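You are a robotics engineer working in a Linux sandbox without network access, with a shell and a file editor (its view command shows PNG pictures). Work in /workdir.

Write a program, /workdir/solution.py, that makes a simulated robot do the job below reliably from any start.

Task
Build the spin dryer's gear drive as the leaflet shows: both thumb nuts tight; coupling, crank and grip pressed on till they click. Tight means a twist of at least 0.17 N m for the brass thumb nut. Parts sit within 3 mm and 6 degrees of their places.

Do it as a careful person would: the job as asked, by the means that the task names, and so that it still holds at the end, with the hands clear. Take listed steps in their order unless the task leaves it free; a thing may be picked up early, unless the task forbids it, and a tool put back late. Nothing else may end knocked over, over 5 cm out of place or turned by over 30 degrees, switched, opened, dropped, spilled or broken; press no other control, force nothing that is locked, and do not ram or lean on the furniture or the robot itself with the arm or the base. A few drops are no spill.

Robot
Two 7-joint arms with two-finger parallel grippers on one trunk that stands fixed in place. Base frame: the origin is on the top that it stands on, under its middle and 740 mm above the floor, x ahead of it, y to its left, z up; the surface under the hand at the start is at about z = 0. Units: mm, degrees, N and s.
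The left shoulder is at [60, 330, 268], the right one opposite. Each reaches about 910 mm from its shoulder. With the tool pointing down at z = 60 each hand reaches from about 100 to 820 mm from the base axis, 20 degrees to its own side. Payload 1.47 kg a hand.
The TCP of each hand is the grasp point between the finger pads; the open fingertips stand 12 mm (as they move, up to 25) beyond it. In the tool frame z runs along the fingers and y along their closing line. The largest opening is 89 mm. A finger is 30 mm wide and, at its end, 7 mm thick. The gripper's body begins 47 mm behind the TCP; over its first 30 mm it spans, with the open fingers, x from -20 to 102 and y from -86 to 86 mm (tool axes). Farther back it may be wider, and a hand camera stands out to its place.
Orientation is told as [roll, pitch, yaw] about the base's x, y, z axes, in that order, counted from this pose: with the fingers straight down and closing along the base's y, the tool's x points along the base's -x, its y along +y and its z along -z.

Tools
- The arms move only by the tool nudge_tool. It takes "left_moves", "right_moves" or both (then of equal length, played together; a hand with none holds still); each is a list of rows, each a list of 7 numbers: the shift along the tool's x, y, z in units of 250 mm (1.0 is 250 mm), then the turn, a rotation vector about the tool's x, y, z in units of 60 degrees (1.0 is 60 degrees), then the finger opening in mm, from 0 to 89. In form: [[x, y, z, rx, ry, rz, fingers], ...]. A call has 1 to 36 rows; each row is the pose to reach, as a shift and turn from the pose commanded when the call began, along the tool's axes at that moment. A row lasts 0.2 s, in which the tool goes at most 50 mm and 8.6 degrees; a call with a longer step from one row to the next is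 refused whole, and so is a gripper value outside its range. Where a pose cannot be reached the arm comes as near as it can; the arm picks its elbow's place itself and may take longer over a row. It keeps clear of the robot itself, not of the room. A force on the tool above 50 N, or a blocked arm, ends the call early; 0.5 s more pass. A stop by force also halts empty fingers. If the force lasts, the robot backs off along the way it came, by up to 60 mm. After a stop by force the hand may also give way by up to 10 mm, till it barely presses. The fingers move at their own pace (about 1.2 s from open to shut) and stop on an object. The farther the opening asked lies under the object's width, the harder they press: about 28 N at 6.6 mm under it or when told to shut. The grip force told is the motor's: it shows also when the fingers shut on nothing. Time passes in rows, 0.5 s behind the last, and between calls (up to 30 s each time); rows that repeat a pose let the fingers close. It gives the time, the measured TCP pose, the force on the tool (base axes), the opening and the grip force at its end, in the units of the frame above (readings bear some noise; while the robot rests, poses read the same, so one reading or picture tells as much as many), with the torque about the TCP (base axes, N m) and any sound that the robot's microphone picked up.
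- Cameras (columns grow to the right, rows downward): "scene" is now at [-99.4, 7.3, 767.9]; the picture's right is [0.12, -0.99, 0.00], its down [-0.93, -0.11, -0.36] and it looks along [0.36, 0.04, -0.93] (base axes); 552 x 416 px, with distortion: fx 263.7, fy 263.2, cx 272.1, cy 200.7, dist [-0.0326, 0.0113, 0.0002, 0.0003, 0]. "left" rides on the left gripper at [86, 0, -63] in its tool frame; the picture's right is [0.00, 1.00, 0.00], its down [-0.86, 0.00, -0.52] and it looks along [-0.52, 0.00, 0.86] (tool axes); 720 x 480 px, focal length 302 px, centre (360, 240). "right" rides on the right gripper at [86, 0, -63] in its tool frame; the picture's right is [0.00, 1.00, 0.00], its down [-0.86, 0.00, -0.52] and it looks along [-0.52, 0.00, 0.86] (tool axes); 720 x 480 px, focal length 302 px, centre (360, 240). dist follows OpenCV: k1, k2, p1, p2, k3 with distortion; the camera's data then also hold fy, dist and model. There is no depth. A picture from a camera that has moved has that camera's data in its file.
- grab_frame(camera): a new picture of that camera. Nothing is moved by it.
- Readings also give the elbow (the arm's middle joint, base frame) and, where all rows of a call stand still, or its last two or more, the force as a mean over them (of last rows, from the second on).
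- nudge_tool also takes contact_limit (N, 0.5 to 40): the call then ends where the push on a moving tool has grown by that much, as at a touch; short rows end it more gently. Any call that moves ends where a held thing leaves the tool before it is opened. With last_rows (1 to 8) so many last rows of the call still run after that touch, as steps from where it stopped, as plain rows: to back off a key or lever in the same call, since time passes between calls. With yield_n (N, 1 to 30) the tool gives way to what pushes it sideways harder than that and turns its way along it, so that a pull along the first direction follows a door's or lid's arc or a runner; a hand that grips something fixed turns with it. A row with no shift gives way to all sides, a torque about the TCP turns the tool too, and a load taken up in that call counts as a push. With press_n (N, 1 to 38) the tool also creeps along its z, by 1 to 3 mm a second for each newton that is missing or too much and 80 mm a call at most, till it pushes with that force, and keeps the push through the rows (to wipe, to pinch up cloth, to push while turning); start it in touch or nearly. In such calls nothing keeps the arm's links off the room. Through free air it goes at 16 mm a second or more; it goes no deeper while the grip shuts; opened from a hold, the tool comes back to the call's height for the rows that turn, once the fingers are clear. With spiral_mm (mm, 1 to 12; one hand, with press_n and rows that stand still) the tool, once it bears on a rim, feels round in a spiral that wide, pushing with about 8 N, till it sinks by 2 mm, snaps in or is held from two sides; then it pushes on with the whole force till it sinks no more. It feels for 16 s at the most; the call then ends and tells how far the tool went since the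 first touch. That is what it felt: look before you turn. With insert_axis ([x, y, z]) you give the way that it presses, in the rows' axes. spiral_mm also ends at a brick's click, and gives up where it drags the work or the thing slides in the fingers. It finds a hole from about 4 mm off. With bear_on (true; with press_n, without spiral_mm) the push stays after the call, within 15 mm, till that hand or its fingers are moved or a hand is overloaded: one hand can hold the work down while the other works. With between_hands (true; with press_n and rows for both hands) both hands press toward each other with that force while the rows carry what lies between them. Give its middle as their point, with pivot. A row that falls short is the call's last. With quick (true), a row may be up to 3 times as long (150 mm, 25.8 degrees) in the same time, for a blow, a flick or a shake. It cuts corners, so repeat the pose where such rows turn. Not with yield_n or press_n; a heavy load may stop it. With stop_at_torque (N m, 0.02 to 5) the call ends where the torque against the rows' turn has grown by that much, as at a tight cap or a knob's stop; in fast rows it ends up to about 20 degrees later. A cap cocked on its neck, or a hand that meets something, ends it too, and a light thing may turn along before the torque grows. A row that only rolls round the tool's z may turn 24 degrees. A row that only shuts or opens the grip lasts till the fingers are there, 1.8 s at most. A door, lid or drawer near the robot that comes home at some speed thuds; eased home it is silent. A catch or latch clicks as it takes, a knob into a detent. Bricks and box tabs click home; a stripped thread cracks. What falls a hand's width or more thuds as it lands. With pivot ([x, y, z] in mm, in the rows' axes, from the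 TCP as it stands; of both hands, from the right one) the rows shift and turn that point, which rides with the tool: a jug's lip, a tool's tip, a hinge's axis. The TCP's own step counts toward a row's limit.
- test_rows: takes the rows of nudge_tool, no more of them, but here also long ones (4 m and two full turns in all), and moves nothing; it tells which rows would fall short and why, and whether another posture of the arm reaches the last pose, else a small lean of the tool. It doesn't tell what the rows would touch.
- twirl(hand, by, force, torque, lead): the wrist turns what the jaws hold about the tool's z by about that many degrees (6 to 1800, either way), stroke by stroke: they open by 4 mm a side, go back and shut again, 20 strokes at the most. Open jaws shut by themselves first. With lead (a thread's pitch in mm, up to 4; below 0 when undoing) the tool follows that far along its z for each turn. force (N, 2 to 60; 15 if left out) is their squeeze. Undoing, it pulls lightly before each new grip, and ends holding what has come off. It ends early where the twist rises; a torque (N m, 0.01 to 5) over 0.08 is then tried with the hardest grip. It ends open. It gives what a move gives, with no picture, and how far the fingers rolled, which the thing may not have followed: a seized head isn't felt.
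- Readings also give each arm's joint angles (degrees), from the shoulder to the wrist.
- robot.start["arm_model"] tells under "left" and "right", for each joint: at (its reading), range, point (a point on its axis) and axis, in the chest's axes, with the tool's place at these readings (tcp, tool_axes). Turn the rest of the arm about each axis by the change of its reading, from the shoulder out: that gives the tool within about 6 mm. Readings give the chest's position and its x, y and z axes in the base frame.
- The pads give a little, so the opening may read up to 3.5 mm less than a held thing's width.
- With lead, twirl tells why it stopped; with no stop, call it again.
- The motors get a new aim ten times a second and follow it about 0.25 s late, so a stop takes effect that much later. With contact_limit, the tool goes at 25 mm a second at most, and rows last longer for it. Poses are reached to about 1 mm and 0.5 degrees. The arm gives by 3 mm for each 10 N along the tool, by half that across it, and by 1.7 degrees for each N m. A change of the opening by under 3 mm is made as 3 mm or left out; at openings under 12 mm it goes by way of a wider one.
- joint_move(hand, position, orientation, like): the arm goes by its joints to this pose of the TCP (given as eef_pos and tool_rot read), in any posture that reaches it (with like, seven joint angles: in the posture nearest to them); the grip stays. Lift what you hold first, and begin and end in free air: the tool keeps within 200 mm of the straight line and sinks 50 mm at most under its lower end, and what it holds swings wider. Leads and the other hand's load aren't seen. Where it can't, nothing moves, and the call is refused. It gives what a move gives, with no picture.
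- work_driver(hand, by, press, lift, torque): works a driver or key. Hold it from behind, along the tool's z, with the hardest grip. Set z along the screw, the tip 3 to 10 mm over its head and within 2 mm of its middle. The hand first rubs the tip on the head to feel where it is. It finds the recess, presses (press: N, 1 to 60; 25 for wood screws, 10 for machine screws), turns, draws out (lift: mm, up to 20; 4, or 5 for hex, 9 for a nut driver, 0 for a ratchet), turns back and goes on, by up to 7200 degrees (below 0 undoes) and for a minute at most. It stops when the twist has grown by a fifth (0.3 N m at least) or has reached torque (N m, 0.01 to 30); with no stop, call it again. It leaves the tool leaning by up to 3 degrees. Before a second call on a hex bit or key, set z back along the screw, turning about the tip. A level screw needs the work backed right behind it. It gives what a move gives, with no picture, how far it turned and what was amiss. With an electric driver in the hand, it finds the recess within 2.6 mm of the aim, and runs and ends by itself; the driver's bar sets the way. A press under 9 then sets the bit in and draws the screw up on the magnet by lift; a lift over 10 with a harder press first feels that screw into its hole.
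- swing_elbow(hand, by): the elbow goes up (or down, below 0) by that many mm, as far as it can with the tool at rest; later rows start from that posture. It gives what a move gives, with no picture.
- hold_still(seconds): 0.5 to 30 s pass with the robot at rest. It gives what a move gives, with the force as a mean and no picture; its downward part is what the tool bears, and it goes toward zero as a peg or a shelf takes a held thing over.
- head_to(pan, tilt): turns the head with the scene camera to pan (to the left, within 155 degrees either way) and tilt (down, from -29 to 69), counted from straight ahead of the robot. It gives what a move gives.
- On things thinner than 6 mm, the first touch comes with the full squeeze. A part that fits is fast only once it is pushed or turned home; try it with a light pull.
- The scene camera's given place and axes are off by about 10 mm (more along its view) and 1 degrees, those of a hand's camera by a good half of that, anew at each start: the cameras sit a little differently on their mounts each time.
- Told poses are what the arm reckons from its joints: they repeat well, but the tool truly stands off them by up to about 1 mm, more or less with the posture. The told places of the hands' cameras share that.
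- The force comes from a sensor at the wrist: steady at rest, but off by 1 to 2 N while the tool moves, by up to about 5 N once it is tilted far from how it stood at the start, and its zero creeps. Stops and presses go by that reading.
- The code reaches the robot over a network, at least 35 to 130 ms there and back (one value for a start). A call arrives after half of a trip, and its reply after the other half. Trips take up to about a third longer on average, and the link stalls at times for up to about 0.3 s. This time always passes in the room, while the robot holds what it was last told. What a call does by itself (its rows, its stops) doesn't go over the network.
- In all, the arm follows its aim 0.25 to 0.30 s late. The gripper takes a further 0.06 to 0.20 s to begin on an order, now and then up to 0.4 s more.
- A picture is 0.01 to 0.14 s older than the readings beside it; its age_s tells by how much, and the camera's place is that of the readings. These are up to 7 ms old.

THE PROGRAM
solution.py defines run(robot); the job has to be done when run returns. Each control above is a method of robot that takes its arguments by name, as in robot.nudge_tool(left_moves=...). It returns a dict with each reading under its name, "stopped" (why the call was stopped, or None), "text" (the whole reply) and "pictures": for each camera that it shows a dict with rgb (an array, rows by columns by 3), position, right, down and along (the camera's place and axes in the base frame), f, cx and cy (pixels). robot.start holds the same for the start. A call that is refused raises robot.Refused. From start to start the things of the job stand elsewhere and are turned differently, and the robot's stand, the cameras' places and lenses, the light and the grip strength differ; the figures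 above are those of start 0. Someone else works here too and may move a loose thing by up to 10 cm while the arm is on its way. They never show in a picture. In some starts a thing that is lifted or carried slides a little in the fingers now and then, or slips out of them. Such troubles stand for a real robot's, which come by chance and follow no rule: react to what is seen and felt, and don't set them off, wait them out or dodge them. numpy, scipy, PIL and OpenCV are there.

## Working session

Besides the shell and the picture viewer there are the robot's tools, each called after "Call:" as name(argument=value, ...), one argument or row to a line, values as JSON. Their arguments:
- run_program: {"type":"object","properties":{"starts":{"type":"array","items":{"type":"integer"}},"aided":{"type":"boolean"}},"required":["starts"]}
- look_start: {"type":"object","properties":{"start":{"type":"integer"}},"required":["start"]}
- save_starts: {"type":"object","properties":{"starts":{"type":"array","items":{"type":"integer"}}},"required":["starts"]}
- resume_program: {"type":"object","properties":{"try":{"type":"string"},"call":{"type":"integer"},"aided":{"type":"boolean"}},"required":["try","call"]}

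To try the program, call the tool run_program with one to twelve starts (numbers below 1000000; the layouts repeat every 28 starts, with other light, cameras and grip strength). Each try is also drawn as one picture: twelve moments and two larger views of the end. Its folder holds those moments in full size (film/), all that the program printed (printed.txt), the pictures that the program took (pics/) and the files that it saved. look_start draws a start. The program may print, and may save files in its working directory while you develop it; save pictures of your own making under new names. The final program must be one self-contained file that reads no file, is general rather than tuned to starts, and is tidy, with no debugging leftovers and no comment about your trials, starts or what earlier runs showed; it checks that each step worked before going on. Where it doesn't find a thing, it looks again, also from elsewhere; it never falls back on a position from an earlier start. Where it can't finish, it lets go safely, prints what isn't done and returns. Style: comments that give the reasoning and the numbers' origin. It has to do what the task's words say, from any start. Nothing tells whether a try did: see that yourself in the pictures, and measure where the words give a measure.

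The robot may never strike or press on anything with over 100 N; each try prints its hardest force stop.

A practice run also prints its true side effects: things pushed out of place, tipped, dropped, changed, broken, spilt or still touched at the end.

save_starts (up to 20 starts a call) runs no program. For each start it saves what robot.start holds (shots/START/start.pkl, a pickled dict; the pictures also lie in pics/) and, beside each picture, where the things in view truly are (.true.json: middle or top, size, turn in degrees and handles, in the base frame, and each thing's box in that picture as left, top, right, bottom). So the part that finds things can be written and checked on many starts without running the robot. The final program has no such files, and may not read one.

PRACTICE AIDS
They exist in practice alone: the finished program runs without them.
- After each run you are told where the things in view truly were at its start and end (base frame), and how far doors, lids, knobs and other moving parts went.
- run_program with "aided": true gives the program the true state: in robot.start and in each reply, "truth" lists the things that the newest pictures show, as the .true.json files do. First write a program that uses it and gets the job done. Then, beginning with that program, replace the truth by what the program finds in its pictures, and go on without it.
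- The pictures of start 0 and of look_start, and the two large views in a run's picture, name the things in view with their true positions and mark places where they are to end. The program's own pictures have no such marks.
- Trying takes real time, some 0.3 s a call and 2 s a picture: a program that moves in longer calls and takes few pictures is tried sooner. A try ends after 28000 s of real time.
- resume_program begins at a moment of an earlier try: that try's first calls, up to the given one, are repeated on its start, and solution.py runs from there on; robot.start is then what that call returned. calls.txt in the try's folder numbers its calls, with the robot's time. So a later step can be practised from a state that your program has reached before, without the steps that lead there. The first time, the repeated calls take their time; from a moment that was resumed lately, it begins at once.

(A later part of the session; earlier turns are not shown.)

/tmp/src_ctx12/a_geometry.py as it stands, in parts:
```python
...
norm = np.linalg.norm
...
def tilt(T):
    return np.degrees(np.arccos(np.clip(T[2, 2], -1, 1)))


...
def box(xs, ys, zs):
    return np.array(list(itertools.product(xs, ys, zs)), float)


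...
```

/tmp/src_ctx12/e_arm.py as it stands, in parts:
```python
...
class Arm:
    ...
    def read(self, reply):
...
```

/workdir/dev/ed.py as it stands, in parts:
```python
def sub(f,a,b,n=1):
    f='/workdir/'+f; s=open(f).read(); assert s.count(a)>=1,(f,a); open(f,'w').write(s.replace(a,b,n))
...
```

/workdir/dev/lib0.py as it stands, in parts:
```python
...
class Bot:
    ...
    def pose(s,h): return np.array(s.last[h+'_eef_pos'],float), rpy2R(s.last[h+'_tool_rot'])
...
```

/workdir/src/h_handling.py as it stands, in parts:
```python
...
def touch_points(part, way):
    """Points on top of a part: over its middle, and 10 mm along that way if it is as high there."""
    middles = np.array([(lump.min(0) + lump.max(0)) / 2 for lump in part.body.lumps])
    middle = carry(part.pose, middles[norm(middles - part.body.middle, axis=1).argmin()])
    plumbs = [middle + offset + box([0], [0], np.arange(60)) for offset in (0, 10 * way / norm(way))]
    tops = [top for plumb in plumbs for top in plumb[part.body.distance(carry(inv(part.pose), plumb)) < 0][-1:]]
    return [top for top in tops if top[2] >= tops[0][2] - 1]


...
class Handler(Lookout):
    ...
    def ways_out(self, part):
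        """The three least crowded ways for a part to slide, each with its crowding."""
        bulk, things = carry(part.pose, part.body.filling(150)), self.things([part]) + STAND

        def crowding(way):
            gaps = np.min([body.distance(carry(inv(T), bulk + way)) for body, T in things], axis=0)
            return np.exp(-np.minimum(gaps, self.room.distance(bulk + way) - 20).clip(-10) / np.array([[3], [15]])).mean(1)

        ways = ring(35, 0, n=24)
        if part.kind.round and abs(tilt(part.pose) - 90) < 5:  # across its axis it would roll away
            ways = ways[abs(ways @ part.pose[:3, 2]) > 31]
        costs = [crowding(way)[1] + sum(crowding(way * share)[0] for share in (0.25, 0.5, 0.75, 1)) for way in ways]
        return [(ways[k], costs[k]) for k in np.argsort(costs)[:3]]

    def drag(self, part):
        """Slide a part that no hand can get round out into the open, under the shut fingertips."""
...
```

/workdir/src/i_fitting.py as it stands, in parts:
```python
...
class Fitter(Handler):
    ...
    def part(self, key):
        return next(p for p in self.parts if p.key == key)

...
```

Call:
run_program(
  starts=[1,27],
  aided=true,
)

```text
start 1: the program ran to its end; ended at 262 s after 130 calls; force stops 2, the hardest at 50 N; side effects: none; picture: runs/042_start1/film.png
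truly, at the start (base frame, mm): red pinion middle [210.0, 21.0, 28.0], turned 56.0 degrees; white double gear middle [392.0, -36.0, 16.0], turned -170.0 degrees; black spacer middle [493.0, -64.0, 7.0], turned -14.0 degrees; yellow crank gear middle [209.0, -224.0, 31.0], turned -54.0 degrees; silver bridge plate middle [458.0, -390.0, 18.0], turned -115.0 degrees; brass thumb nut middle [223.0, -70.0, 7.0], turned -159.0 degrees; brass thumb nut middle [402.0, -582.0, 7.0], turned -51.0 degrees; green coupling middle [308.0, -539.0, 8.0], turned 175.0 degrees; grey crank middle [223.0, -392.0, 11.0], turned 142.0 degrees; black crank grip middle [245.0, -672.0, 11.0], turned -25.0 degrees; yellow spares bin middle [366.0, 294.0, 35.0], turned -84.0 degrees; yellow spares bin middle [586.0, 296.0, 35.0], turned -89.0 degrees; gear drive leaflet middle [646.0, -358.0, 133.0], turned -86.0 degrees
truly, at the end (base frame, mm): red pinion middle [210.0, 21.0, 28.0], turned 56.0 degrees; white double gear middle [392.0, -36.0, 16.0], turned -170.0 degrees; black spacer middle [493.0, -64.0, 7.0], turned -14.0 degrees; yellow crank gear middle [209.0, -224.0, 31.0], turned -54.0 degrees; silver bridge plate middle [458.0, -390.0, 18.0], turned -115.0 degrees; brass thumb nut middle [223.0, -70.0, 7.0], turned -159.0 degrees; brass thumb nut middle [402.0, -582.0, 7.0], turned -51.0 degrees; black crank grip middle [245.0, -675.0, 11.0], turned 59.0 degrees; yellow spares bin middle [438.0, -834.0, 35.0], turned -92.0 degrees; bridge rest middle [457.0, -393.0, 7.0], turned -115.0 degrees; yellow spares bin middle [586.0, 296.0, 35.0], turned -89.0 degrees
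flat across the black crank grip lies otherwise than it seemed
edge35 across 10 F [0.7 0.  0.5] hand dz -0.5 part along way 2 aside 0
edge35 flick F [-0.6  0.2  0.4] hand dz 7.8 part along way -0 aside -0
edge35 behind 4 F [-0.2  0.1  0.8] hand dz 1.0 part along way 7 aside -0
edge35 along F [-0.2  0.8  0.7] hand dz -1.8 part along way 7 aside 4
flat along F [-0.2 -0.3  0.2] hand dz -4.1 part along way 2 aside -1
V along F [-0.5  0.5  0.4] hand dz 0.7 part along way 13 aside -0
V across F [-0.4  0.3  0.5] hand dz 0.0 part along way 13 aside -0
V25 across F [-0.4  0.2  0.3] hand dz -7.1 part along way 12 aside 1
edge35 across 35 F [0.4 0.4 0.4] hand dz 0.0 part along way 0 aside 0
edge35 along stiff F [-0.4  0.3  0.6] hand dz 0.6 part along way 6 aside 2

start 27: the program ran to its end; ended at 284 s after 136 calls; force stops 0; side effects: none; picture: runs/042_start27/film.png
truly, at the start (base frame, mm): red pinion middle [209.0, -347.0, 28.0], turned 143.0 degrees; white double gear middle [559.0, -95.0, 16.0], turned -93.0 degrees; black spacer middle [354.0, -95.0, 7.0], turned 132.0 degrees; yellow crank gear middle [396.0, -393.0, 31.0], turned 65.0 degrees; silver bridge plate middle [334.0, -648.0, 18.0], turned -101.0 degrees; brass thumb nut middle [187.0, -602.0, 7.0], turned -114.0 degrees; brass thumb nut middle [368.0, -196.0, 7.0], turned 179.0 degrees; green coupling middle [353.0, -501.0, 8.0], turned 36.0 degrees; grey crank middle [272.0, -505.0, 11.0], turned 119.0 degrees; black crank grip middle [94.0, -734.0, 11.0], turned -81.0 degrees; yellow spares bin middle [417.0, 198.0, 35.0], turned -94.0 degrees; yellow spares bin middle [634.0, 162.0, 35.0], turned -99.0 degrees; bridge rest middle [333.0, -650.0, 7.0], turned -101.0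 degrees; yellow spares bin middle [291.0, -925.0, 35.0], turned -102.0 degrees; gear drive leaflet middle [588.0, -391.0, 133.0], turned -94.0 degrees
truly, at the end (base frame, mm): red pinion middle [209.0, -347.0, 28.0], turned 143.0 degrees; white double gear middle [559.0, -95.0, 16.0], turned -93.0 degrees; black spacer middle [354.0, -95.0, 7.0], turned 132.0 degrees; yellow crank gear middle [396.0, -393.0, 31.0], turned 65.0 degrees; silver bridge plate middle [334.0, -648.0, 18.0], turned -101.0 degrees; brass thumb nut middle [187.0, -602.0, 7.0], turned -114.0 degrees; brass thumb nut middle [368.0, -196.0, 7.0], turned 179.0 degrees; green coupling middle [353.0, -501.0, 8.0], turned 36.0 degrees; grey crank middle [272.0, -505.0, 11.0], turned 119.0 degrees; black crank grip middle [92.0, -724.0, 11.0], turned -171.0 degrees; yellow spares bin middle [291.0, -925.0, 35.0], turned -102.0 degrees; bridge rest middle [333.0, -650.0, 7.0], turned -101.0 degrees; yellow spares bin middle [417.0, 198.0, 35.0], turned -94.0 degrees; yellow spares bin middle [512.0, -931.0, 35.0], turned -96.0 degrees
flat across F [0.1 0.4 0.6] hand dz -0.5 part along way 11 aside 0
edge35 across 10 F [ 0.1 -0.2  1.1] hand dz -0.5 part along way 7 aside -0
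edge35 flick F [0.  0.2 0.8] hand dz 7.9 part along way 1 aside -0
edge35 behind 4 F [0.3 0.  0.1] hand dz 1.1 part along way 8 aside 0
edge35 along F [0.1 0.2 0. ] hand dz -4.5 part along way 8 aside -5
flat along F [ 0.2 -0.1  0.4] hand dz -1.6 part along way -9 aside -6
V along F [0.3 0.1 0.4] hand dz 1.1 part along way 6 aside -0
V across F [ 0.  -0.1  0.5] hand dz 0.5 part along way 18 aside 0
V25 across F [0.3 0.4 0.8] hand dz -7.2 part along way 13 aside -0
edge35 across 35 F [0.1 0.1 1.2] hand dz -0.1 part along way -0 aside 0
edge35 along stiff F [0.3 0.2 0.5] hand dz 0.3 part along way 0 aside -0
```

```bash
cd /workdir && grep -n -B3 -A3 "STOP.*force\|50 N" runs/042_start1/log.txt | cut -c1-330 | head -50; grep -n -B2 -A2 "press_n" runs/042_start27/log.txt | cut -c1-200 | sed -n 36,54p
```

```text
80-  seen grip [ 230.2 -659.6   10.9] y65.3 t90.0 d [-1.2  0.1] m0.58 TRUTH d[-0.6 -0.5 -0.1] y66.0 t90 z[-4.0, 26.0]
81-#66 nudge r18[0.3 24.5 75.9 0 0.4 0.6 0] contact_limit=8 | t130 240.1 -664.1 59.7 / -34.9 0 65.1 F -0.2 0.6 0.2 Tz -0.03 w 0.0 22.6   
82-#67 nudge r16[0 11.4 16.4 0 0 0 0] contact_limit=2 | t133 239.8 -664.1 44.4 / -34.9 0 65.1 F -0.2 0.8 0.7 Tz -0.05 w 0.0 22.0  STOP row 13 (right hand): touch 
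83:#68 nudge r13[0.6 28.7 -20 0 0 0 0] press_n=3 | t136 213.4 -652.3 42.6 / -35.4 -0.1 65.1 F -0.8 1.1 2.6 Tz -0.06 w 0.0 0.0  STOP row 13 (right hand): the force on the tool passed its limit at 50 N (the readings are from after the stop) stops so far: 1, the hardest at 50 N
84:#69 nudge r6[0 -5.8 -8.2 0 0 0 0] | t138 213.8 -652.4 52 / -35.3 -0.1 65.1 F -0.2 0.8 0 Tz -0.03 w 0.0 0.0   stops so far: 1, the hardest at 50 N
85:#70 nudge r1[0 0 0 0 0 0 8] | t139 213.8 -652.5 52 / -35.3 -0.1 65.1 F -0.2 0.7 0 Tz -0.03 w 7.9 0.1   stops so far: 1, the hardest at 50 N
86:#71 nudge r8[-0.1 -25.6 -80.4 0 0 0 8] | t142 190 -641.7 132.2 / -35.3 -0.1 65.1 F -0.1 0.5 0 Tz -0.03 w 7.9 0.0   stops so far: 1, the hardest at 50 N
87-#72 grab_ camera=right 
88-SEARCH
89-  found base[ 346. -268.] pinion[212.  18.] white[391. -36.] spacer[492. -64.] yellow[ 209. -225.] bridge[ 459. -391.] nut[225. -72.] nut[ 403. -582.] coupling[ 306. -539.] crank[ 189. -389.]t90 grip[ 223. -660.]t90
90:#73 nudge r1[0 0 0 0 0 0 0] | t144 190.1 -641.8 132 / -35.3 -0.1 65.1 F -0.1 0.4 0 Tz -0.02 w 0.0 22.8   stops so far: 1, the hardest at 50 N
91:#74 joint hand=right | t147 239.8 -668.2 140.9 / -0.1 0 -116.2 F 0.1 -0.1 0.3 Tz 0.01 w 0.0 22.6 q -57 -9 -5 142 -1 47 -125  stops so far: 1, the hardest at 50 N
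92-#75 grab_ camera=right 
93-  seen grip [ 223.5 -657.1   10.9] y62.5 t90.0 d [0.9 2.4] m0.66 TRUTH d[ 0.3  1.1 -0.1] y67.0 t89 z[-3.0, 25.0]
94:#76 nudge r19[2.3 -0.5 80.2 -0.1 0 1.3 0] contact_limit=8 | t152 239.9 -665.9 60.7 / 0.3 0 -117.8 F -0.3 -0.1 0 Tz 0.02 w 0.0 22.5   stops so far: 1, the hardest at 50 N
95:#77 nudge r16[0 -0.1 20 0 0 0 0] contact_limit=2 | t155 240.2 -666.3 45.8 / 0.3 0 -117.8 F -0.2 -0.3 0.2 Tz 0.02 w 0.0 22.6  STOP row 13 (right hand): touch stops so far: 1, the hardest at 50 N
96:#78 nudge r13[0.8 35 0.2 0 0 0 0] press_n=3 | t158 271.6 -681.4 41.7 / 0.3 0 -117.8 F -0.3 -0.3 0 Tz 0.02 w 0.0 22.6   stops so far: 1, the hardest at 50 N
97:#79 nudge r6[0 0.1 -10 0 0 0 0] | t160 271.6 -681.1 51.9 / 0.3 0 -117.8 F 0.2 0.3 -0.3 Tz 0.01 w 0.0 22.3   stops so far: 1, the hardest at 50 N
98:#80 nudge r1[0 0 0 0 0 0 8] | t161 271.6 -681.1 51.8 / 0.3 0 -117.8 F 0.2 0.1 -0.2 Tz 0.01 w 7.9 0.0   stops so far: 1, the hardest at 50 N
99:#81 nudge r8[0 0.2 -89.1 0 0 0 8] | t163 271.7 -681.6 141.5 / 0.3 0 -117.8 F -0.3 -0.1 0 Tz 0.01 w 7.9 0.0   stops so far: 1, the hardest at 50 N
100-#82 grab_ camera=right 
101-SEARCH
102-  found base[ 346. -268.] pinion[212.  18.] white[391. -36.] spacer[492. -64.] yellow[ 209. -225.] bridge[ 459. -391.] nut[225. -72.] nut[ 403. -582.] coupling[ 306. -539.] crank[ 189. -389.]t90 grip[ 225. -659.]t90
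103:#83 nudge r1[0 0 0 0 0 0 11] | t165 271.6 -681.5 141.2 / 0.3 0 -117.8 F -0.4 -0.1 0.1 Tz 0.02 w 10.8 0.1   stops so far: 1, the hardest at 50 N
104:#84 joint hand=right | t168 241.5 -668.1 139.2 / -0.2 0.1 151.9 F 0.3 0 -0.1 Tz 0.01 w 10.8 0.0 q -58 -9 -4 142 -1 47 -33  stops so far: 1, the hardest at 50 N
105-#85 grab_ camera=right 
106-  seen grip [ 225.2 -660.2   10.9] y61.4 t90.0 d [ 0.4 -1. ] m0.68 TRUTH d[ 0.8 -0.2 -0.1] y62.0 t90 z[-2.0, 24.0]
107:#86 nudge r18[0.7 1.1 80 -0.2 -0.1 0.5 11] contact_limit=8 | t173 241.8 -669.5 59.4 / 0.3 -0.1 151.5 F -0.3 -0.1 -0.2 Tz 0.01 w 10.8 0.1   stops so far: 1, the hardest at 50 N
108:#87 nudge r16[0 -0.1 20 0 0 0 11] contact_limit=2 | t176 241.8 -669.5 44.7 / 0.3 -0.1 151.5 F -0.5 0.5 0.4 Tz 0.02 w 10.8 0.2  STOP row 13 (right hand): touch stops so far: 1, the hardest at 50 N
109:#88 nudge r13[35 -0.2 -0.1 0 0 0 11] press_n=3 | t179 272.4 -686.4 45.4 / 0.4 -0.1 151.5 F -1.5 0.1 3.5 Tz 0.03 w 11.2 0.4   stops so far: 1, the hardest at 50 N
110:#89 nudge r6[0 0.1 -10 0 0 0 11] | t181 272 -686.4 54.1 / 0.3 -0.1 151.5 F 0 -0.1 -0.1 Tz 0.01 w 10.8 0.2   stops so far: 1, the hardest at 50 N
111:#90 nudge r8[-0.1 0.2 -85.1 0 0 0 11] | t183 272.3 -685.6 138.7 / 0.3 -0.1 151.5 F -0.1 0.1 -0.2 Tz 0.02 w 10.8 0.1   stops so far: 1, the hardest at 50 N
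112-#91 grab_ camera=right 
113-SEARCH
114-  found base[ 346. -268.] pinion[212.  18.] white[391. -36.] spacer[492. -64.] yellow[ 209. -225.] bridge[ 459. -391.] nut[225. -72.] nut[ 403. -582.] coupling[ 306. -539.] crank[ 189. -389.]t90 grip[ 236. -667.]t90
115:#92 nudge r1[0 0 0 0 0 0 11] | t185 272.3 -685.6 138.6 / 0.3 -0.1 151.5 F -0.2 0.1 -0.2 Tz 0.02 w 10.8 0.1   stops so far: 1, the hardest at 50 N
116:#93 joint hand=right | t186 252.8 -675.4 139.2 / -0.2 0 152.1 F -0.3 -0.2 -0.1 Tz 0.01 w 10.8 0.0 q -55 -7 -6 140 -1 47 -32  stops so far: 1, the hardest at 50 N
117-#94 grab_ camera=right 
118-  seen grip [ 236.1 -667.1   11. ] y61.1 t90.0 d [ 0.2 -0.5] m0.67 TRUTH d[ 0.7 -1.2 -0. ] y61.0 t90 z[-2.0, 24.0]
119:#95 nudge r18[0.3 1 80 -0.2 0 1 11] contact_limit=8 | t190 252.4 -676.6 59.1 / 0.3 0.2 151.1 F 0.1 0.3 0 Tz 0.01 w 10.8 0.1   stops so far: 1, the hardest at 50 N
120:#96 nudge r16[-0.1 -0.1 20 0 0 0 11] contact_limit=2 | t194 252.5 -676.7 45 / 0.3 0.2 151.1 F -0.4 0.3 0.5 Tz 0.03 w 10.8 0.1  STOP row 12 (right hand): touch stops so far: 1, the hardest at 50 N
121:#97 nudge r13[0.6 35 0.2 0 0 0 11] press_n=3 | t197 236.3 -707.2 45 / 0.2 0.2 151.1 F 0 0 0.1 Tz 0.02 w 10.8 0.1   stops so far: 1, the hardest at 50 N
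122:#98 nudge r6[0 0 -10 0 0 0 11] | t199 235.9 -707.2 55.1 / 0.3 0.2 151.1 F -0.1 0.1 -0.1 Tz 0.02 w 10.8 0.0   stops so far: 1, the hardest at 50 N
123:#99 nudge r8[0.1 0.2 -84.1 0 0 0 11] | t201 235.8 -707.3 139.2 / 0.3 0.2 151.1 F -0.3 0.1 -0.3 Tz 0.02 w 10.8 0.0   stops so far: 1, the hardest at 50 N
124-#100 grab_ camera=right 
125-SEARCH
126-  found base[ 346. -268.] pinion[212.  18.] white[391. -36.] spacer[492. -64.] yellow[ 209. -225.] bridge[ 459. -391.] nut[225. -72.] nut[ 403. -582.] coupling[ 306. -539.] crank[ 189. -389.]t90 grip[ 230. -679.]t90
127:#101 nudge r1[0 0 0 0 0 0 9] | t203 235.8 -707.2 139 / 0.3 0.2 151.1 F -0.3 0.1 -0.3 Tz 0.02 w 8.4 0.0   stops so far: 1, the hardest at 50 N
128:#102 joint hand=right | t205 262.1 -659.3 134.7 / 25.1 0 151.3 F -0.6 -0.1 -0.2 Tz 0.08 w 8.4 0.1 q -48 -12 -1 150 -39 40 10  stops so far: 1, the hardest at 50 N
129-#103 grab_ camera=right 
--
126-#102 nudge r18[0.2 -0.2 79.7 0.2 -0.2 0.7 11] contact_limit=8 | t212 97.1 -723.6 59.4 / -0.3 -0.2 100.3 F 0.5 0 0.5 Tz 0.01 w 10.6 0.0   
127-#103 nudge r16[0.1 0.1 20 0 0 0 11] contact_limit=2 | t216 96.9 -724.2 44.9 / -0.2 -0.2 100.3 F 0 -0.1 0.5 Tz 0.0 w 10.6 0.0  STOP row 12 (right hand): touch 
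128:#104 nudge r13[0.2 35 -0.1 0 0 0 11] press_n=3 | t219 62.7 -730.1 45.4 / -0.3 -0.1 99.9 F 0.1 0.3 0.5 Tz 0.0 w 10.6 0.0   
129-#105 nudge r6[0 -0.1 -10 0 0 0 11] | t221 63 -730.1 55.7 / -0.2 0 99.9 F 0.1 0.2 0.1 Tz 0.0 w 10.6 0.0   
130-#106 nudge r8[0 -0.1 -83.2 0 0 0 11] | t223 62.2 -730.5 139 / -0.2 0 99.9 F 0.1 0.1 0.3 Tz -0.01 w 10.6 0.1   
--
138-#111 nudge r18[-0.2 -16.8 78 -0.1 0.4 -0.8 9] contact_limit=8 | t231 93.7 -724.8 56.7 / 24.9 0 99.8 F 0.5 0.1 0.4 Tz 0.02 w 8.0 0.1   
139-#112 nudge r16[0 -8.4 18.1 0 0 0 9] contact_limit=2 | t234 93.6 -725 42.2 / 24.9 0 99.8 F 0.3 0.4 0.8 Tz 0.03 w 8.0 0.1  STOP row 12 (right hand): touch 
140:#113 nudge r13[0.5 -31.7 -14.7 0 0 0 9] press_n=3 | t237 125.1 -719.1 35 / 25 -0.1 99.8 F 0.1 0.3 0.5 Tz 0.03 w 8.0 0.1   
141-#114 nudge r6[0 4.2 -9.1 0 0 0 9] | t239 125.1 -720.1 45.1 / 25 0 99.8 F 0.1 0.2 0.2 Tz 0.02 w 8.0 0.0   
142-#115 nudge r8[0 19.3 -87.2 0 0 0 9] | t241 143.9 -716.1 132 / 25 -0.1 99.8 F 0.2 0.2 0.1 Tz 0.02 w 8.0 0.1   
```

View /workdir/runs/042_start1/film.png

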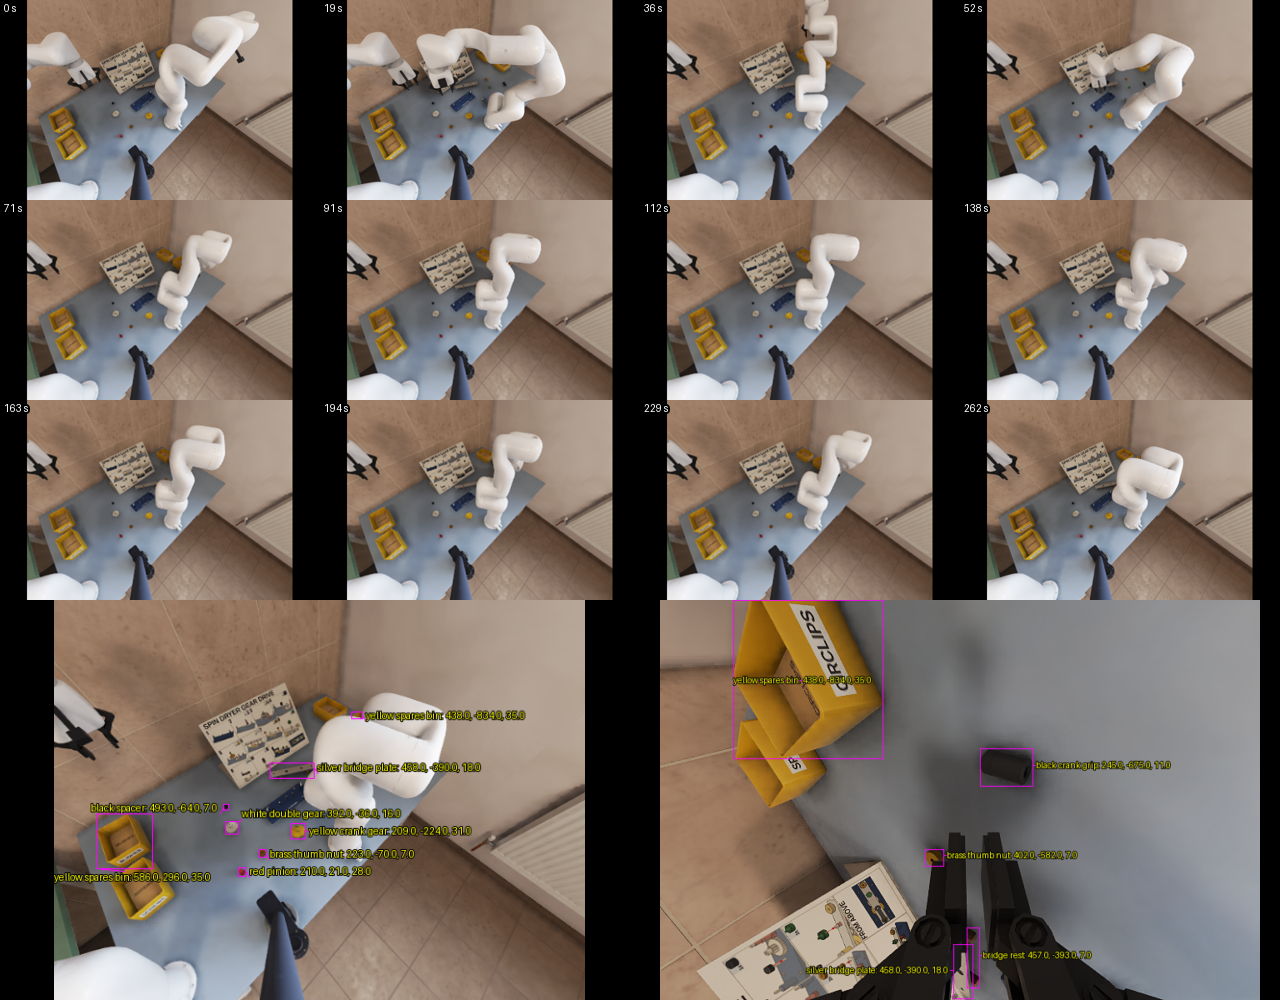

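```bash
cd /workdir && grep -n "passed its limit" runs/042_start1/log.txt | cut -c1-200; python - <<'E'
exec(open('dev/ed.py').read())
sub('src/h_handling.py','''        if part.kind.round and abs(tilt(part.pose) - 90) < 5:  # across its axis it would roll away
            ways = ways[abs(ways @ part.pose[:3, 2]) > 31]
        costs = [crowding(way)[1] + sum(crowding(way * share)[0] for share in (0.25, 0.5, 0.75, 1)) for way in ways]
''','''        costs = [crowding(way)[1] + sum(crowding(way * share)[0] for share in (0.25, 0.5, 0.75, 1)) for way in ways]
        if part.kind.round and abs(tilt(part.pose) - 90) < 15:  # it rolls, and the fingertips soon run off it
            ways *= 0.4
''')
sub('src/h_handling.py','''    """Points on top of a part: over its middle, and 10 mm along that way if it is as high there."""''','''    """Points on top of a part, from just short of its middle to 10 mm along that way, where it is as high."""''')
sub('src/h_handling.py','''    plumbs = [middle + offset + box([0], [0], np.arange(60)) for offset in (0, 10 * way / norm(way))]''','''    plumbs = [middle + ahead * way / norm(way) + box([0], [0], np.arange(60)) for ahead in (-3, 0, 10)]''')
E
dev/build.sh dev/x_common.py dev/x3.py; cat dev/tr.sh
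```

```text
83:#68 nudge r13[0.6 28.7 -20 0 0 0 0] press_n=3 | t136 213.4 -652.3 42.6 / -35.4 -0.1 65.1 F -0.8 1.1 2.6 Tz -0.06 w 0.0 0.0  STOP row 13 (right hand): the force on the tool passed its limit at 50 N 
159:#126 nudge r13[-0.1 28.7 -20.1 0 0 0 0] | t256 224.7 -663.6 44.8 / -35 -0.1 60.6 F -1.3 1.2 1.4 Tz -0.01 w 0.0 0.0  STOP row 10 (right hand): the force on the tool passed its limit at 50 N (the re
#!/bin/bash
# compact list of a try's troubles
for f in "$@"; do echo -n "== ${f##*/}: "; grep -n "^!!\|^FUMBLE\|^DRAG" $f/log.txt | grep -v "^[0-9]*:!! the held thing" | sed -E 's/!! (the )?//; s/FUMBLE ([a-z]*) ([a-z]*).*/\n F-\1-\2/; s/(red|double gear|black|crank gear|silver|plate|brass thumb|green|grey) //g; s/ out of the fingers//; s/is not where it was/gone/; s/lies otherwise than it seemed/otherwise/; s/; the commanded.*//; s/did not get there: stopped[^:]*:/stop/' | cut -c1-70 | tr '\n' ';' | sed 's/; F-/ F-/g'; echo; done
```

Call:
run_program(
  starts=[171,172,173,174,175,176,177,178,179,180,181,182],
  aided=true,
)

```text
start 171: the program ran to its end; ended at 1404 s after 705 calls; force stops 0; side effects: none; picture: runs/043_start171/film.png
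truly, at the start (base frame, mm): red pinion middle [104.0, -87.0, 28.0], turned -59.0 degrees; white double gear middle [179.0, 375.0, 16.0], turned -85.0 degrees; black spacer middle [170.0, 32.0, 7.0], turned 162.0 degrees; yellow crank gear middle [173.0, 263.0, 31.0], turned 106.0 degrees; silver bridge plate middle [310.0, -170.0, 18.0], turned -73.0 degrees; brass thumb nut middle [347.0, 98.0, 7.0], turned 168.0 degrees; brass thumb nut middle [245.0, -263.0, 7.0], turned 166.0 degrees; green coupling middle [116.0, 6.0, 8.0], turned 25.0 degrees; grey crank middle [187.0, -111.0, 11.0], turned -50.0 degrees; black crank grip middle [314.0, -323.0, 11.0], turned -93.0 degrees; gear drive leaflet middle [550.0, 77.0, 133.0], turned -76.0 degrees; bridge rest middle [311.0, -173.0, 7.0], turned -73.0 degrees; yellow spares bin middle [377.0, -507.0, 35.0], turned -87.0 degrees; yellow spares bin middle [592.0, -455.0, 35.0], turned -81.0 degrees
truly, at the end (base frame, mm): red pinion middle [241.0, 9.0, 40.0], turned 4.0 degrees; white double gear middle [236.0, 42.0, 28.0], turned -72.0 degrees; yellow crank gear middle [231.0, 79.0, 54.0], turned -24.0 degrees; silver bridge plate middle [235.0, 48.0, 48.0], turned -82.0 degrees; brass thumb nut middle [222.0, 135.0, 58.0], turned 41.0 degrees; brass thumb nut middle [248.0, -39.0, 58.0], turned 21.0 degrees; green coupling middle [241.0, 9.0, 67.0], turned 86.0 degrees; grey crank middle [226.0, 110.0, 92.0], turned -81.0 degrees; black crank grip middle [221.0, 142.0, 103.0], turned 128.0 degrees; gear drive leaflet middle [550.0, 77.0, 133.0], turned -76.0 degrees; bridge rest middle [311.0, -173.0, 7.0], turned -73.0 degrees
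done: 10 troubles 9 cpu 174

start 172: the program ran to its end; ended at 1163 s after 599 calls; force stops 0; side effects: none; picture: runs/043_start172/film.png
truly, at the start (base frame, mm): red pinion middle [446.0, 369.0, 28.0], turned 42.0 degrees; white double gear middle [231.0, 366.0, 16.0], turned 25.0 degrees; black spacer middle [290.0, 500.0, 7.0], turned 34.0 degrees; yellow crank gear middle [400.0, 487.0, 31.0], turned -23.0 degrees; silver bridge plate middle [463.0, -4.0, 18.0], turned -60.0 degrees; brass thumb nut middle [238.0, 120.0, 7.0], turned 34.0 degrees; brass thumb nut middle [214.0, -64.0, 7.0], turned 106.0 degrees; green coupling middle [389.0, 166.0, 8.0], turned 68.0 degrees; grey crank middle [206.0, 218.0, 11.0], turned 7.0 degrees; black crank grip middle [87.0, -112.0, 11.0], turned -95.0 degrees; gear drive leaflet middle [640.0, 313.0, 133.0], turned -87.0 degrees; bridge rest middle [464.0, -6.0, 7.0], turned -60.0 degrees; yellow spares bin middle [424.0, 812.0, 35.0], turned -92.0 degrees
truly, at the end (base frame, mm): red pinion middle [317.0, 220.0, 40.0], turned -31.0 degrees; white double gear middle [321.0, 253.0, 28.0], turned 148.0 degrees; yellow crank gear middle [324.0, 291.0, 54.0], turned 145.0 degrees; silver bridge plate middle [322.0, 260.0, 48.0], turned -95.0 degrees; brass thumb nut middle [329.0, 347.0, 58.0], turned -103.0 degrees; brass thumb nut middle [313.0, 172.0, 58.0], turned 73.0 degrees; green coupling middle [318.0, 220.0, 67.0], turned -66.0 degrees; grey crank middle [327.0, 322.0, 92.0], turned -95.0 degrees; black crank grip middle [329.0, 355.0, 103.0], turned 32.0 degrees; bridge rest middle [465.0, -6.0, 7.0], turned -60.0 degrees; gear drive leaflet middle [640.0, 313.0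, 133.0], turned -87.0 degrees; yellow spares bin middle [547.0, -315.0, 35.0], turned -94.0 degrees; yellow spares bin middle [326.0, -313.0, 35.0], turned -100.0 degrees
done: 10 troubles 2 cpu 114

start 173: the program ran to its end; ended at 1122 s after 560 calls; force stops 0; side effects: none; picture: runs/043_start173/film.png
truly, at the start (base frame, mm): red pinion middle [438.0, -415.0, 28.0], turned -49.0 degrees; white double gear middle [300.0, -89.0, 16.0], turned -114.0 degrees; black spacer middle [146.0, -248.0, 7.0], turned 68.0 degrees; yellow crank gear middle [150.0, -18.0, 31.0], turned 109.0 degrees; silver bridge plate middle [354.0, -552.0, 18.0], turned -95.0 degrees; brass thumb nut middle [440.0, -124.0, 7.0], turned -138.0 degrees; brass thumb nut middle [259.0, -549.0, 7.0], turned 97.0 degrees; green coupling middle [257.0, -440.0, 8.0], turned 117.0 degrees; grey crank middle [277.0, -191.0, 11.0], turned 1.0 degrees; black crank grip middle [389.0, -366.0, 11.0], turned 173.0 degrees; bridge rest middle [354.0, -554.0, 7.0], turned -95.0 degrees; yellow spares bin middle [588.0, 251.0, 35.0], turned -92.0 degrees; gear drive leaflet middle [617.0, -417.0, 133.0], turned -96.0 degrees; yellow spares bin middle [368.0, 259.0, 35.0], turned -87.0 degrees
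truly, at the end (base frame, mm): red pinion middle [321.0, -341.0, 40.0], turned -154.0 degrees; white double gear middle [321.0, -307.0, 28.0], turned -23.0 degrees; yellow crank gear middle [321.0, -270.0, 54.0], turned 148.0 degrees; silver bridge plate middle [321.0, -301.0, 48.0], turned -90.0 degrees; brass thumb nut middle [321.0, -389.0, 58.0], turned -121.0 degrees; brass thumb nut middle [321.0, -213.0, 58.0], turned -38.0 degrees; green coupling middle [321.0, -341.0, 67.0], turned -178.0 degrees; grey crank middle [320.0, -238.0, 92.0], turned -89.0 degrees; black crank grip middle [319.0, -206.0, 103.0], turned -140.0 degrees; yellow spares bin middle [588.0, 251.0, 35.0], turned -92.0 degrees; gear drive leaflet middle [617.0, -417.0, 133.0], turned -96.0 degrees; yellow spares bin middle [368.0, 259.0, 35.0], turned -87.0 degrees; bridge rest middle [354.0, -554.0, 7.0], turned -95.0 degrees
done: 10 troubles 2 cpu 126

start 174: the program ran to its end; ended at 1081 s after 546 calls; force stops 0; side effects: none; picture: runs/043_start174/film.png
truly, at the start (base frame, mm): red pinion middle [395.0, -112.0, 28.0], turned 104.0 degrees; white double gear middle [28.0, -88.0, 16.0], turned 80.0 degrees; black spacer middle [77.0, 112.0, 7.0], turned 45.0 degrees; yellow crank gear middle [274.0, 232.0, 31.0], turned 157.0 degrees; silver bridge plate middle [352.0, -272.0, 18.0], turned -98.0 degrees; brass thumb nut middle [236.0, -315.0, 7.0], turned 0.0 degrees; brass thumb nut middle [489.0, -273.0, 7.0], turned 137.0 degrees; green coupling middle [206.0, -76.0, 8.0], turned -167.0 degrees; grey crank middle [386.0, -3.0, 11.0], turned -166.0 degrees; black crank grip middle [142.0, -230.0, 11.0], turned -10.0 degrees; gear drive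 leaflet middle [561.0, 28.0, 133.0], turned -71.0 degrees; yellow spares bin middle [483.0, -601.0, 35.0], turned -82.0 degrees; bridge rest middle [352.0, -274.0, 7.0], turned -98.0 degrees; yellow spares bin middle [692.0, -530.0, 35.0], turned -76.0 degrees
truly, at the end (base frame, mm): white double gear middle [293.0, -67.0, 28.0], turned 102.0 degrees; yellow crank gear middle [285.0, -31.0, 54.0], turned 163.0 degrees; silver bridge plate middle [292.0, -61.0, 48.0], turned -77.0 degrees; brass thumb nut middle [312.0, -146.0, 58.0], turned 0.0 degrees; brass thumb nut middle [271.0, 25.0, 58.0], turned 4.0 degrees; green coupling middle [301.0, -99.0, 67.0], turned -30.0 degrees; grey crank middle [278.0, -2.0, 93.0], turned -77.0 degrees; black crank grip middle [271.0, 30.0, 105.0], turned 25.0 degrees; gear drive leaflet middle [561.0, 28.0, 133.0], turned -71.0 degrees; bridge rest middle [352.0, -274.0, 7.0], turned -98.0 degrees; yellow spares bin middle [426.0, 537.0, 35.0], turned -79.0 degrees
done: 10 troubles 1 cpu 89

start 175: the program ran to its end; ended at 1108 s after 563 calls; force stops 0; side effects: none; picture: runs/043_start175/film.png
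truly, at the start (base frame, mm): red pinion middle [453.0, -376.0, 28.0], turned 99.0 degrees; white double gear middle [187.0, -297.0, 16.0], turned 117.0 degrees; black spacer middle [256.0, -160.0, 7.0], turned 86.0 degrees; yellow crank gear middle [332.0, -124.0, 31.0], turned 112.0 degrees; silver bridge plate middle [352.0, -523.0, 18.0], turned -81.0 degrees; brass thumb nut middle [440.0, -297.0, 7.0], turned 103.0 degrees; brass thumb nut middle [227.0, -487.0, 7.0], turned -173.0 degrees; green coupling middle [387.0, -653.0, 8.0], turned -91.0 degrees; grey crank middle [217.0, -414.0, 11.0], turned 173.0 degrees; black crank grip middle [128.0, -476.0, 11.0], turned 50.0 degrees; yellow spares bin middle [543.0, 266.0, 35.0], turned -88.0 degrees; yellow spares bin middle [323.0, 260.0, 35.0], turned -83.0 degrees
truly, at the end (base frame, mm): white double gear middle [314.0, -309.0, 28.0], turned -176.0 degrees; yellow crank gear middle [311.0, -272.0, 54.0], turned -145.0 degrees; silver bridge plate middle [313.0, -303.0, 48.0], turned -86.0 degrees; brass thumb nut middle [320.0, -390.0, 58.0], turned 77.0 degrees; brass thumb nut middle [307.0, -214.0, 58.0], turned -74.0 degrees; green coupling middle [316.0, -342.0, 67.0], turned -137.0 degrees; grey crank middle [308.0, -242.0, 93.0], turned -85.0 degrees; black crank grip middle [305.0, -210.0, 105.0], turned 149.0 degrees; gear drive leaflet middle [605.0, -403.0, 133.0], turned -90.0 degrees; bridge rest middle [353.0, -525.0, 7.0], turned -81.0 degrees; yellow spares bin middle [543.0, 266.0, 35.0], turned -88.0 degrees
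done: 10 troubles 1 cpu 107

start 176: the program ran to its end; ended at 1006 s after 510 calls; force stops 0; side effects: none; picture: runs/043_start176/film.png
truly, at the start (base frame, mm): red pinion middle [315.0, -53.0, 28.0], turned 169.0 degrees; white double gear middle [163.0, -172.0, 16.0], turned -6.0 degrees; black spacer middle [259.0, -133.0, 7.0], turned -90.0 degrees; yellow crank gear middle [209.0, -9.0, 31.0], turned 87.0 degrees; silver bridge plate middle [425.0, -512.0, 18.0], turned -79.0 degrees; brass thumb nut middle [438.0, -217.0, 7.0], turned 67.0 degrees; brass thumb nut middle [219.0, -275.0, 7.0], turned -42.0 degrees; green coupling middle [504.0, -490.0, 8.0], turned -13.0 degrees; grey crank middle [209.0, -444.0, 11.0], turned 45.0 degrees; black crank grip middle [259.0, -337.0, 11.0], turned 123.0 degrees; bridge rest middle [425.0, -514.0, 7.0], turned -79.0 degrees; gear drive leaflet middle [645.0, -299.0, 133.0], turned -84.0 degrees
truly, at the end (base frame, mm): red pinion middle [340.0, -311.0, 40.0], turned 91.0 degrees; white double gear middle [333.0, -278.0, 28.0], turned -29.0 degrees; yellow crank gear middle [326.0, -242.0, 54.0], turned -77.0 degrees; silver bridge plate middle [332.0, -272.0, 48.0], turned -79.0 degrees; brass thumb nut middle [349.0, -358.0, 58.0], turned 127.0 degrees; brass thumb nut middle [315.0, -185.0, 58.0], turned -121.0 degrees; green coupling middle [340.0, -311.0, 67.0], turned 93.0 degrees; grey crank middle [321.0, -212.0, 93.0], turned -80.0 degrees; black crank grip middle [315.0, -181.0, 105.0], turned -123.0 degrees; yellow spares bin middle [490.0, 321.0, 35.0], turned -81.0 degrees; gear drive leaflet middle [645.0, -299.0, 133.0], turned -84.0 degrees; yellow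 spares bin middle [273.0, 288.0, 35.0], turned -76.0 degrees; bridge rest middle [425.0, -514.0, 7.0], turned -79.0 degrees
done: 10 troubles 0 cpu 97

start 177: the program ran to its end; ended at 1192 s after 643 calls; force stops 0; side effects: none; picture: runs/043_start177/film.png
truly, at the start (base frame, mm): red pinion middle [262.0, -372.0, 28.0], turned -16.0 degrees; white double gear middle [154.0, -92.0, 16.0], turned -147.0 degrees; black spacer middle [399.0, -270.0, 7.0], turned 6.0 degrees; yellow crank gear middle [321.0, -51.0, 31.0], turned -40.0 degrees; silver bridge plate middle [345.0, -508.0, 18.0], turned -83.0 degrees; brass thumb nut middle [218.0, -322.0, 7.0], turned 52.0 degrees; brass thumb nut middle [251.0, -552.0, 7.0], turned 134.0 degrees; green coupling middle [370.0, -656.0, 8.0], turned 66.0 degrees; grey crank middle [188.0, -406.0, 11.0], turned -138.0 degrees; black crank grip middle [398.0, -346.0, 11.0], turned 108.0 degrees; gear drive leaflet middle [599.0, -296.0, 133.0], turned -74.0 degrees
truly, at the end (base frame, mm): white double gear middle [303.0, -278.0, 28.0], turned 172.0 degrees; yellow crank gear middle [300.0, -241.0, 54.0], turned 38.0 degrees; silver bridge plate middle [303.0, -271.0, 48.0], turned -84.0 degrees; brass thumb nut middle [312.0, -359.0, 58.0], turned 116.0 degrees; brass thumb nut middle [294.0, -184.0, 58.0], turned -146.0 degrees; green coupling middle [307.0, -311.0, 67.0], turned -97.0 degrees; grey crank middle [295.0, -210.0, 92.0], turned -82.0 degrees; black crank grip middle [291.0, -178.0, 104.0], turned 38.0 degrees; gear drive leaflet middle [599.0, -296.0, 133.0], turned -74.0 degrees; bridge rest middle [346.0, -511.0, 7.0], turned -83.0 degrees
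done: 10 troubles 2 cpu 113

start 178: the program ran to its end; ended at 1075 s after 579 calls; force stops 0; side effects: none; picture: runs/043_start178/film.png
truly, at the start (base frame, mm): red pinion middle [210.0, 269.0, 28.0], turned -87.0 degrees; white double gear middle [345.0, 128.0, 16.0], turned -82.0 degrees; black spacer middle [218.0, -164.0, 7.0], turned -145.0 degrees; yellow crank gear middle [202.0, 201.0, 31.0], turned 18.0 degrees; silver bridge plate middle [252.0, -290.0, 18.0], turned -96.0 degrees; brass thumb nut middle [391.0, -108.0, 7.0], turned 70.0 degrees; brass thumb nut middle [138.0, 116.0, 7.0], turned 87.0 degrees; green coupling middle [164.0, -370.0, 8.0], turned 168.0 degrees; grey crank middle [59.0, -114.0, 11.0], turned -26.0 degrees; black crank grip middle [152.0, 60.0, 11.0], turned -115.0 degrees; gear drive leaflet middle [545.0, -105.0, 133.0], turned -104.0 degrees; bridge rest middle [252.0, -292.0, 7.0], turned -96.0 degrees
truly, at the end (base frame, mm): red pinion middle [224.0, -53.0, 40.0], turned 67.0 degrees; white double gear middle [229.0, -20.0, 28.0], turned -174.0 degrees; yellow crank gear middle [234.0, 18.0, 54.0], turned 19.0 degrees; silver bridge plate middle [230.0, -13.0, 48.0], turned -98.0 degrees; brass thumb nut middle [242.0, 74.0, 59.0], turned 47.0 degrees; brass thumb nut middle [218.0, -100.0, 58.0], turned -26.0 degrees; green coupling middle [224.0, -53.0, 68.0], turned 12.0 degrees; grey crank middle [238.0, 49.0, 92.0], turned -97.0 degrees; black crank grip middle [243.0, 81.0, 103.0], turned 89.0 degrees; gear drive leaflet middle [545.0, -105.0, 133.0], turned -104.0 degrees; bridge rest middle [252.0, -292.0, 7.0], turned -96.0 degrees
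done: 10 troubles 0 cpu 110

start 179: the program ran to its end; ended at 1059 s after 560 calls; force stops 0; side effects: none; picture: runs/043_start179/film.png
truly, at the start (base frame, mm): red pinion middle [382.0, -377.0, 28.0], turned -57.0 degrees; white double gear middle [175.0, -173.0, 16.0], turned -175.0 degrees; black spacer middle [273.0, -127.0, 7.0], turned -138.0 degrees; yellow crank gear middle [334.0, -28.0, 31.0], turned 134.0 degrees; silver bridge plate middle [316.0, -519.0, 18.0], turned -87.0 degrees; brass thumb nut middle [384.0, -218.0, 7.0], turned -153.0 degrees; brass thumb nut middle [190.0, -393.0, 7.0], turned 21.0 degrees; green coupling middle [205.0, -546.0, 8.0], turned 32.0 degrees; grey crank middle [30.0, -546.0, 11.0], turned 47.0 degrees; black crank grip middle [417.0, -299.0, 11.0], turned -118.0 degrees; gear drive leaflet middle [590.0, -194.0, 133.0], turned -95.0 degrees; yellow spares bin middle [517.0, 300.0, 35.0], turned -87.0 degrees; yellow spares bin middle [297.0, 292.0, 35.0], turned -82.0 degrees
truly, at the end (base frame, mm): red pinion middle [296.0, -310.0, 40.0], turned -109.0 degrees; white double gear middle [294.0, -277.0, 28.0], turned -169.0 degrees; yellow crank gear middle [291.0, -240.0, 54.0], turned 153.0 degrees; silver bridge plate middle [293.0, -270.0, 48.0], turned -85.0 degrees; brass thumb nut middle [300.0, -358.0, 58.0], turned -102.0 degrees; brass thumb nut middle [286.0, -182.0, 58.0], turned -127.0 degrees; green coupling middle [296.0, -310.0, 67.0], turned -174.0 degrees; grey crank middle [289.0, -208.0, 92.0], turned -87.0 degrees; black crank grip middle [288.0, -176.0, 104.0], turned 126.0 degrees; bridge rest middle [317.0, -522.0, 7.0], turned -87.0 degrees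; gear drive leaflet middle [590.0, -194.0, 133.0], turned -95.0 degrees
done: 10 troubles 2 cpu 106

start 180: the program ran to its end; ended at 985 s after 520 calls; force stops 0; side effects: none; picture: runs/043_start180/film.png
truly, at the start (base frame, mm): red pinion middle [225.0, -163.0, 28.0], turned -145.0 degrees; white double gear middle [337.0, -106.0, 16.0], turned 156.0 degrees; black spacer middle [408.0, -216.0, 7.0], turned -13.0 degrees; yellow crank gear middle [212.0, -26.0, 31.0], turned -113.0 degrees; silver bridge plate middle [356.0, -493.0, 18.0], turned -88.0 degrees; brass thumb nut middle [421.0, -267.0, 7.0], turned 1.0 degrees; green coupling middle [388.0, -351.0, 8.0], turned 143.0 degrees; black crank grip middle [152.0, -190.0, 11.0], turned 122.0 degrees; bridge rest middle [356.0, -496.0, 7.0], turned -88.0 degrees; gear drive leaflet middle [585.0, -284.0, 133.0], turned -99.0 degrees; yellow spares bin middle [431.0, 277.0, 35.0], turned -95.0 degrees
truly, at the end (base frame, mm): white double gear middle [300.0, -276.0, 28.0], turned -5.0 degrees; yellow crank gear middle [305.0, -240.0, 54.0], turned -38.0 degrees; silver bridge plate middle [300.0, -270.0, 48.0], turned -98.0 degrees; brass thumb nut middle [313.0, -183.0, 58.0], turned 142.0 degrees; brass thumb nut middle [288.0, -357.0, 58.0], turned 81.0 degrees; green coupling middle [295.0, -309.0, 67.0], turned -32.0 degrees; grey crank middle [309.0, -210.0, 93.0], turned -98.0 degrees; black crank grip middle [313.0, -178.0, 104.0], turned -52.0 degrees; gear drive leaflet middle [585.0, -284.0, 133.0], turned -99.0 degrees; bridge rest middle [357.0, -496.0, 7.0], turned -88.0 degrees; yellow spares bin middle [647.0, 236.0, 35.0], turned -100.0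 degrees; yellow spares bin middle [431.0, 277.0, 35.0], turned -95.0 degrees
done: 10 troubles 1 cpu 96

start 181: the program ran to its end; ended at 1250 s after 668 calls; force stops 0; side effects: none; picture: runs/043_start181/film.png
truly, at the start (base frame, mm): red pinion middle [250.0, -37.0, 28.0], turned -111.0 degrees; white double gear middle [161.0, -28.0, 16.0], turned 156.0 degrees; black spacer middle [202.0, -117.0, 7.0], turned -12.0 degrees; yellow crank gear middle [187.0, -208.0, 31.0], turned -95.0 degrees; silver bridge plate middle [339.0, -507.0, 18.0], turned -112.0 degrees; brass thumb nut middle [32.0, -461.0, 7.0], turned 59.0 degrees; brass thumb nut middle [212.0, -461.0, 7.0], turned -89.0 degrees; green coupling middle [207.0, -298.0, 8.0], turned -171.0 degrees; grey crank middle [472.0, -517.0, 11.0], turned -177.0 degrees; black crank grip middle [142.0, -394.0, 11.0], turned -167.0 degrees; gear drive leaflet middle [586.0, -150.0, 133.0], turned -83.0 degrees; yellow spares bin middle [356.0, -797.0, 35.0], turned -96.0 degrees
truly, at the end (base frame, mm): white double gear middle [301.0, -233.0, 28.0], turned 24.0 degrees; yellow crank gear middle [302.0, -196.0, 54.0], turned 29.0 degrees; silver bridge plate middle [302.0, -226.0, 48.0], turned -91.0 degrees; brass thumb nut middle [301.0, -315.0, 58.0], turned 76.0 degrees; brass thumb nut middle [303.0, -139.0, 58.0], turned 119.0 degrees; green coupling middle [302.0, -267.0, 68.0], turned -117.0 degrees; grey crank middle [302.0, -164.0, 92.0], turned -91.0 degrees; black crank grip middle [303.0, -132.0, 103.0], turned 127.0 degrees; gear drive leaflet middle [586.0, -150.0, 133.0], turned -83.0 degrees; yellow spares bin middle [357.0, 333.0, 35.0],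 turned -88.0 degrees; bridge rest middle [338.0, -509.0, 7.0], turned -112.0 degrees; yellow spares bin middle [577.0, 320.0, 35.0], turned -93.0 degrees
done: 10 troubles 4 cpu 141

start 182: the program ran to its end; ended at 151 s after 51 calls; force stops 0; side effects: none; picture: runs/043_start182/film.png
truly, at the start (base frame, mm): red pinion middle [367.0, -219.0, 28.0], turned -158.0 degrees; white double gear middle [232.0, -25.0, 16.0], turned 18.0 degrees; black spacer middle [332.0, -389.0, 7.0], turned 160.0 degrees; yellow crank gear middle [367.0, -65.0, 31.0], turned -78.0 degrees; silver bridge plate middle [397.0, -538.0, 18.0], turned -100.0 degrees; brass thumb nut middle [155.0, -505.0, 7.0], turned 53.0 degrees; brass thumb nut middle [419.0, -275.0, 7.0], turned 7.0 degrees; green coupling middle [173.0, -254.0, 8.0], turned -79.0 degrees; grey crank middle [243.0, -495.0, 11.0], turned 31.0 degrees; black crank grip middle [184.0, -598.0, 11.0], turned -99.0 degrees; gear drive leaflet middle [589.0, -147.0, 133.0], turned -89.0 degrees; yellow spares bin middle [346.0, -829.0, 35.0], turned -95.0 degrees
truly, at the end (base frame, mm): red pinion middle [390.0, -179.0, 28.0], turned -150.0 degrees; white double gear middle [232.0, -25.0, 16.0], turned 18.0 degrees; black spacer middle [332.0, -389.0, 7.0], turned 160.0 degrees; yellow crank gear middle [367.0, -65.0, 31.0], turned -78.0 degrees; silver bridge plate middle [397.0, -538.0, 18.0], turned -100.0 degrees; brass thumb nut middle [155.0, -505.0, 7.0], turned 53.0 degrees; brass thumb nut middle [419.0, -275.0, 7.0], turned 7.0 degrees; green coupling middle [173.0, -254.0, 8.0], turned -79.0 degrees; grey crank middle [243.0, -495.0, 11.0], turned 31.0 degrees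; gear drive leaflet middle [589.0, -147.0, 133.0], turned -89.0 degrees; bridge rest middle [397.0, -540.0, 7.0], turned -100.0 degrees; yellow spares bin middle [548.0, 292.0, 35.0], turned -92.0 degrees
done: 0 troubles 10 cpu 77
```

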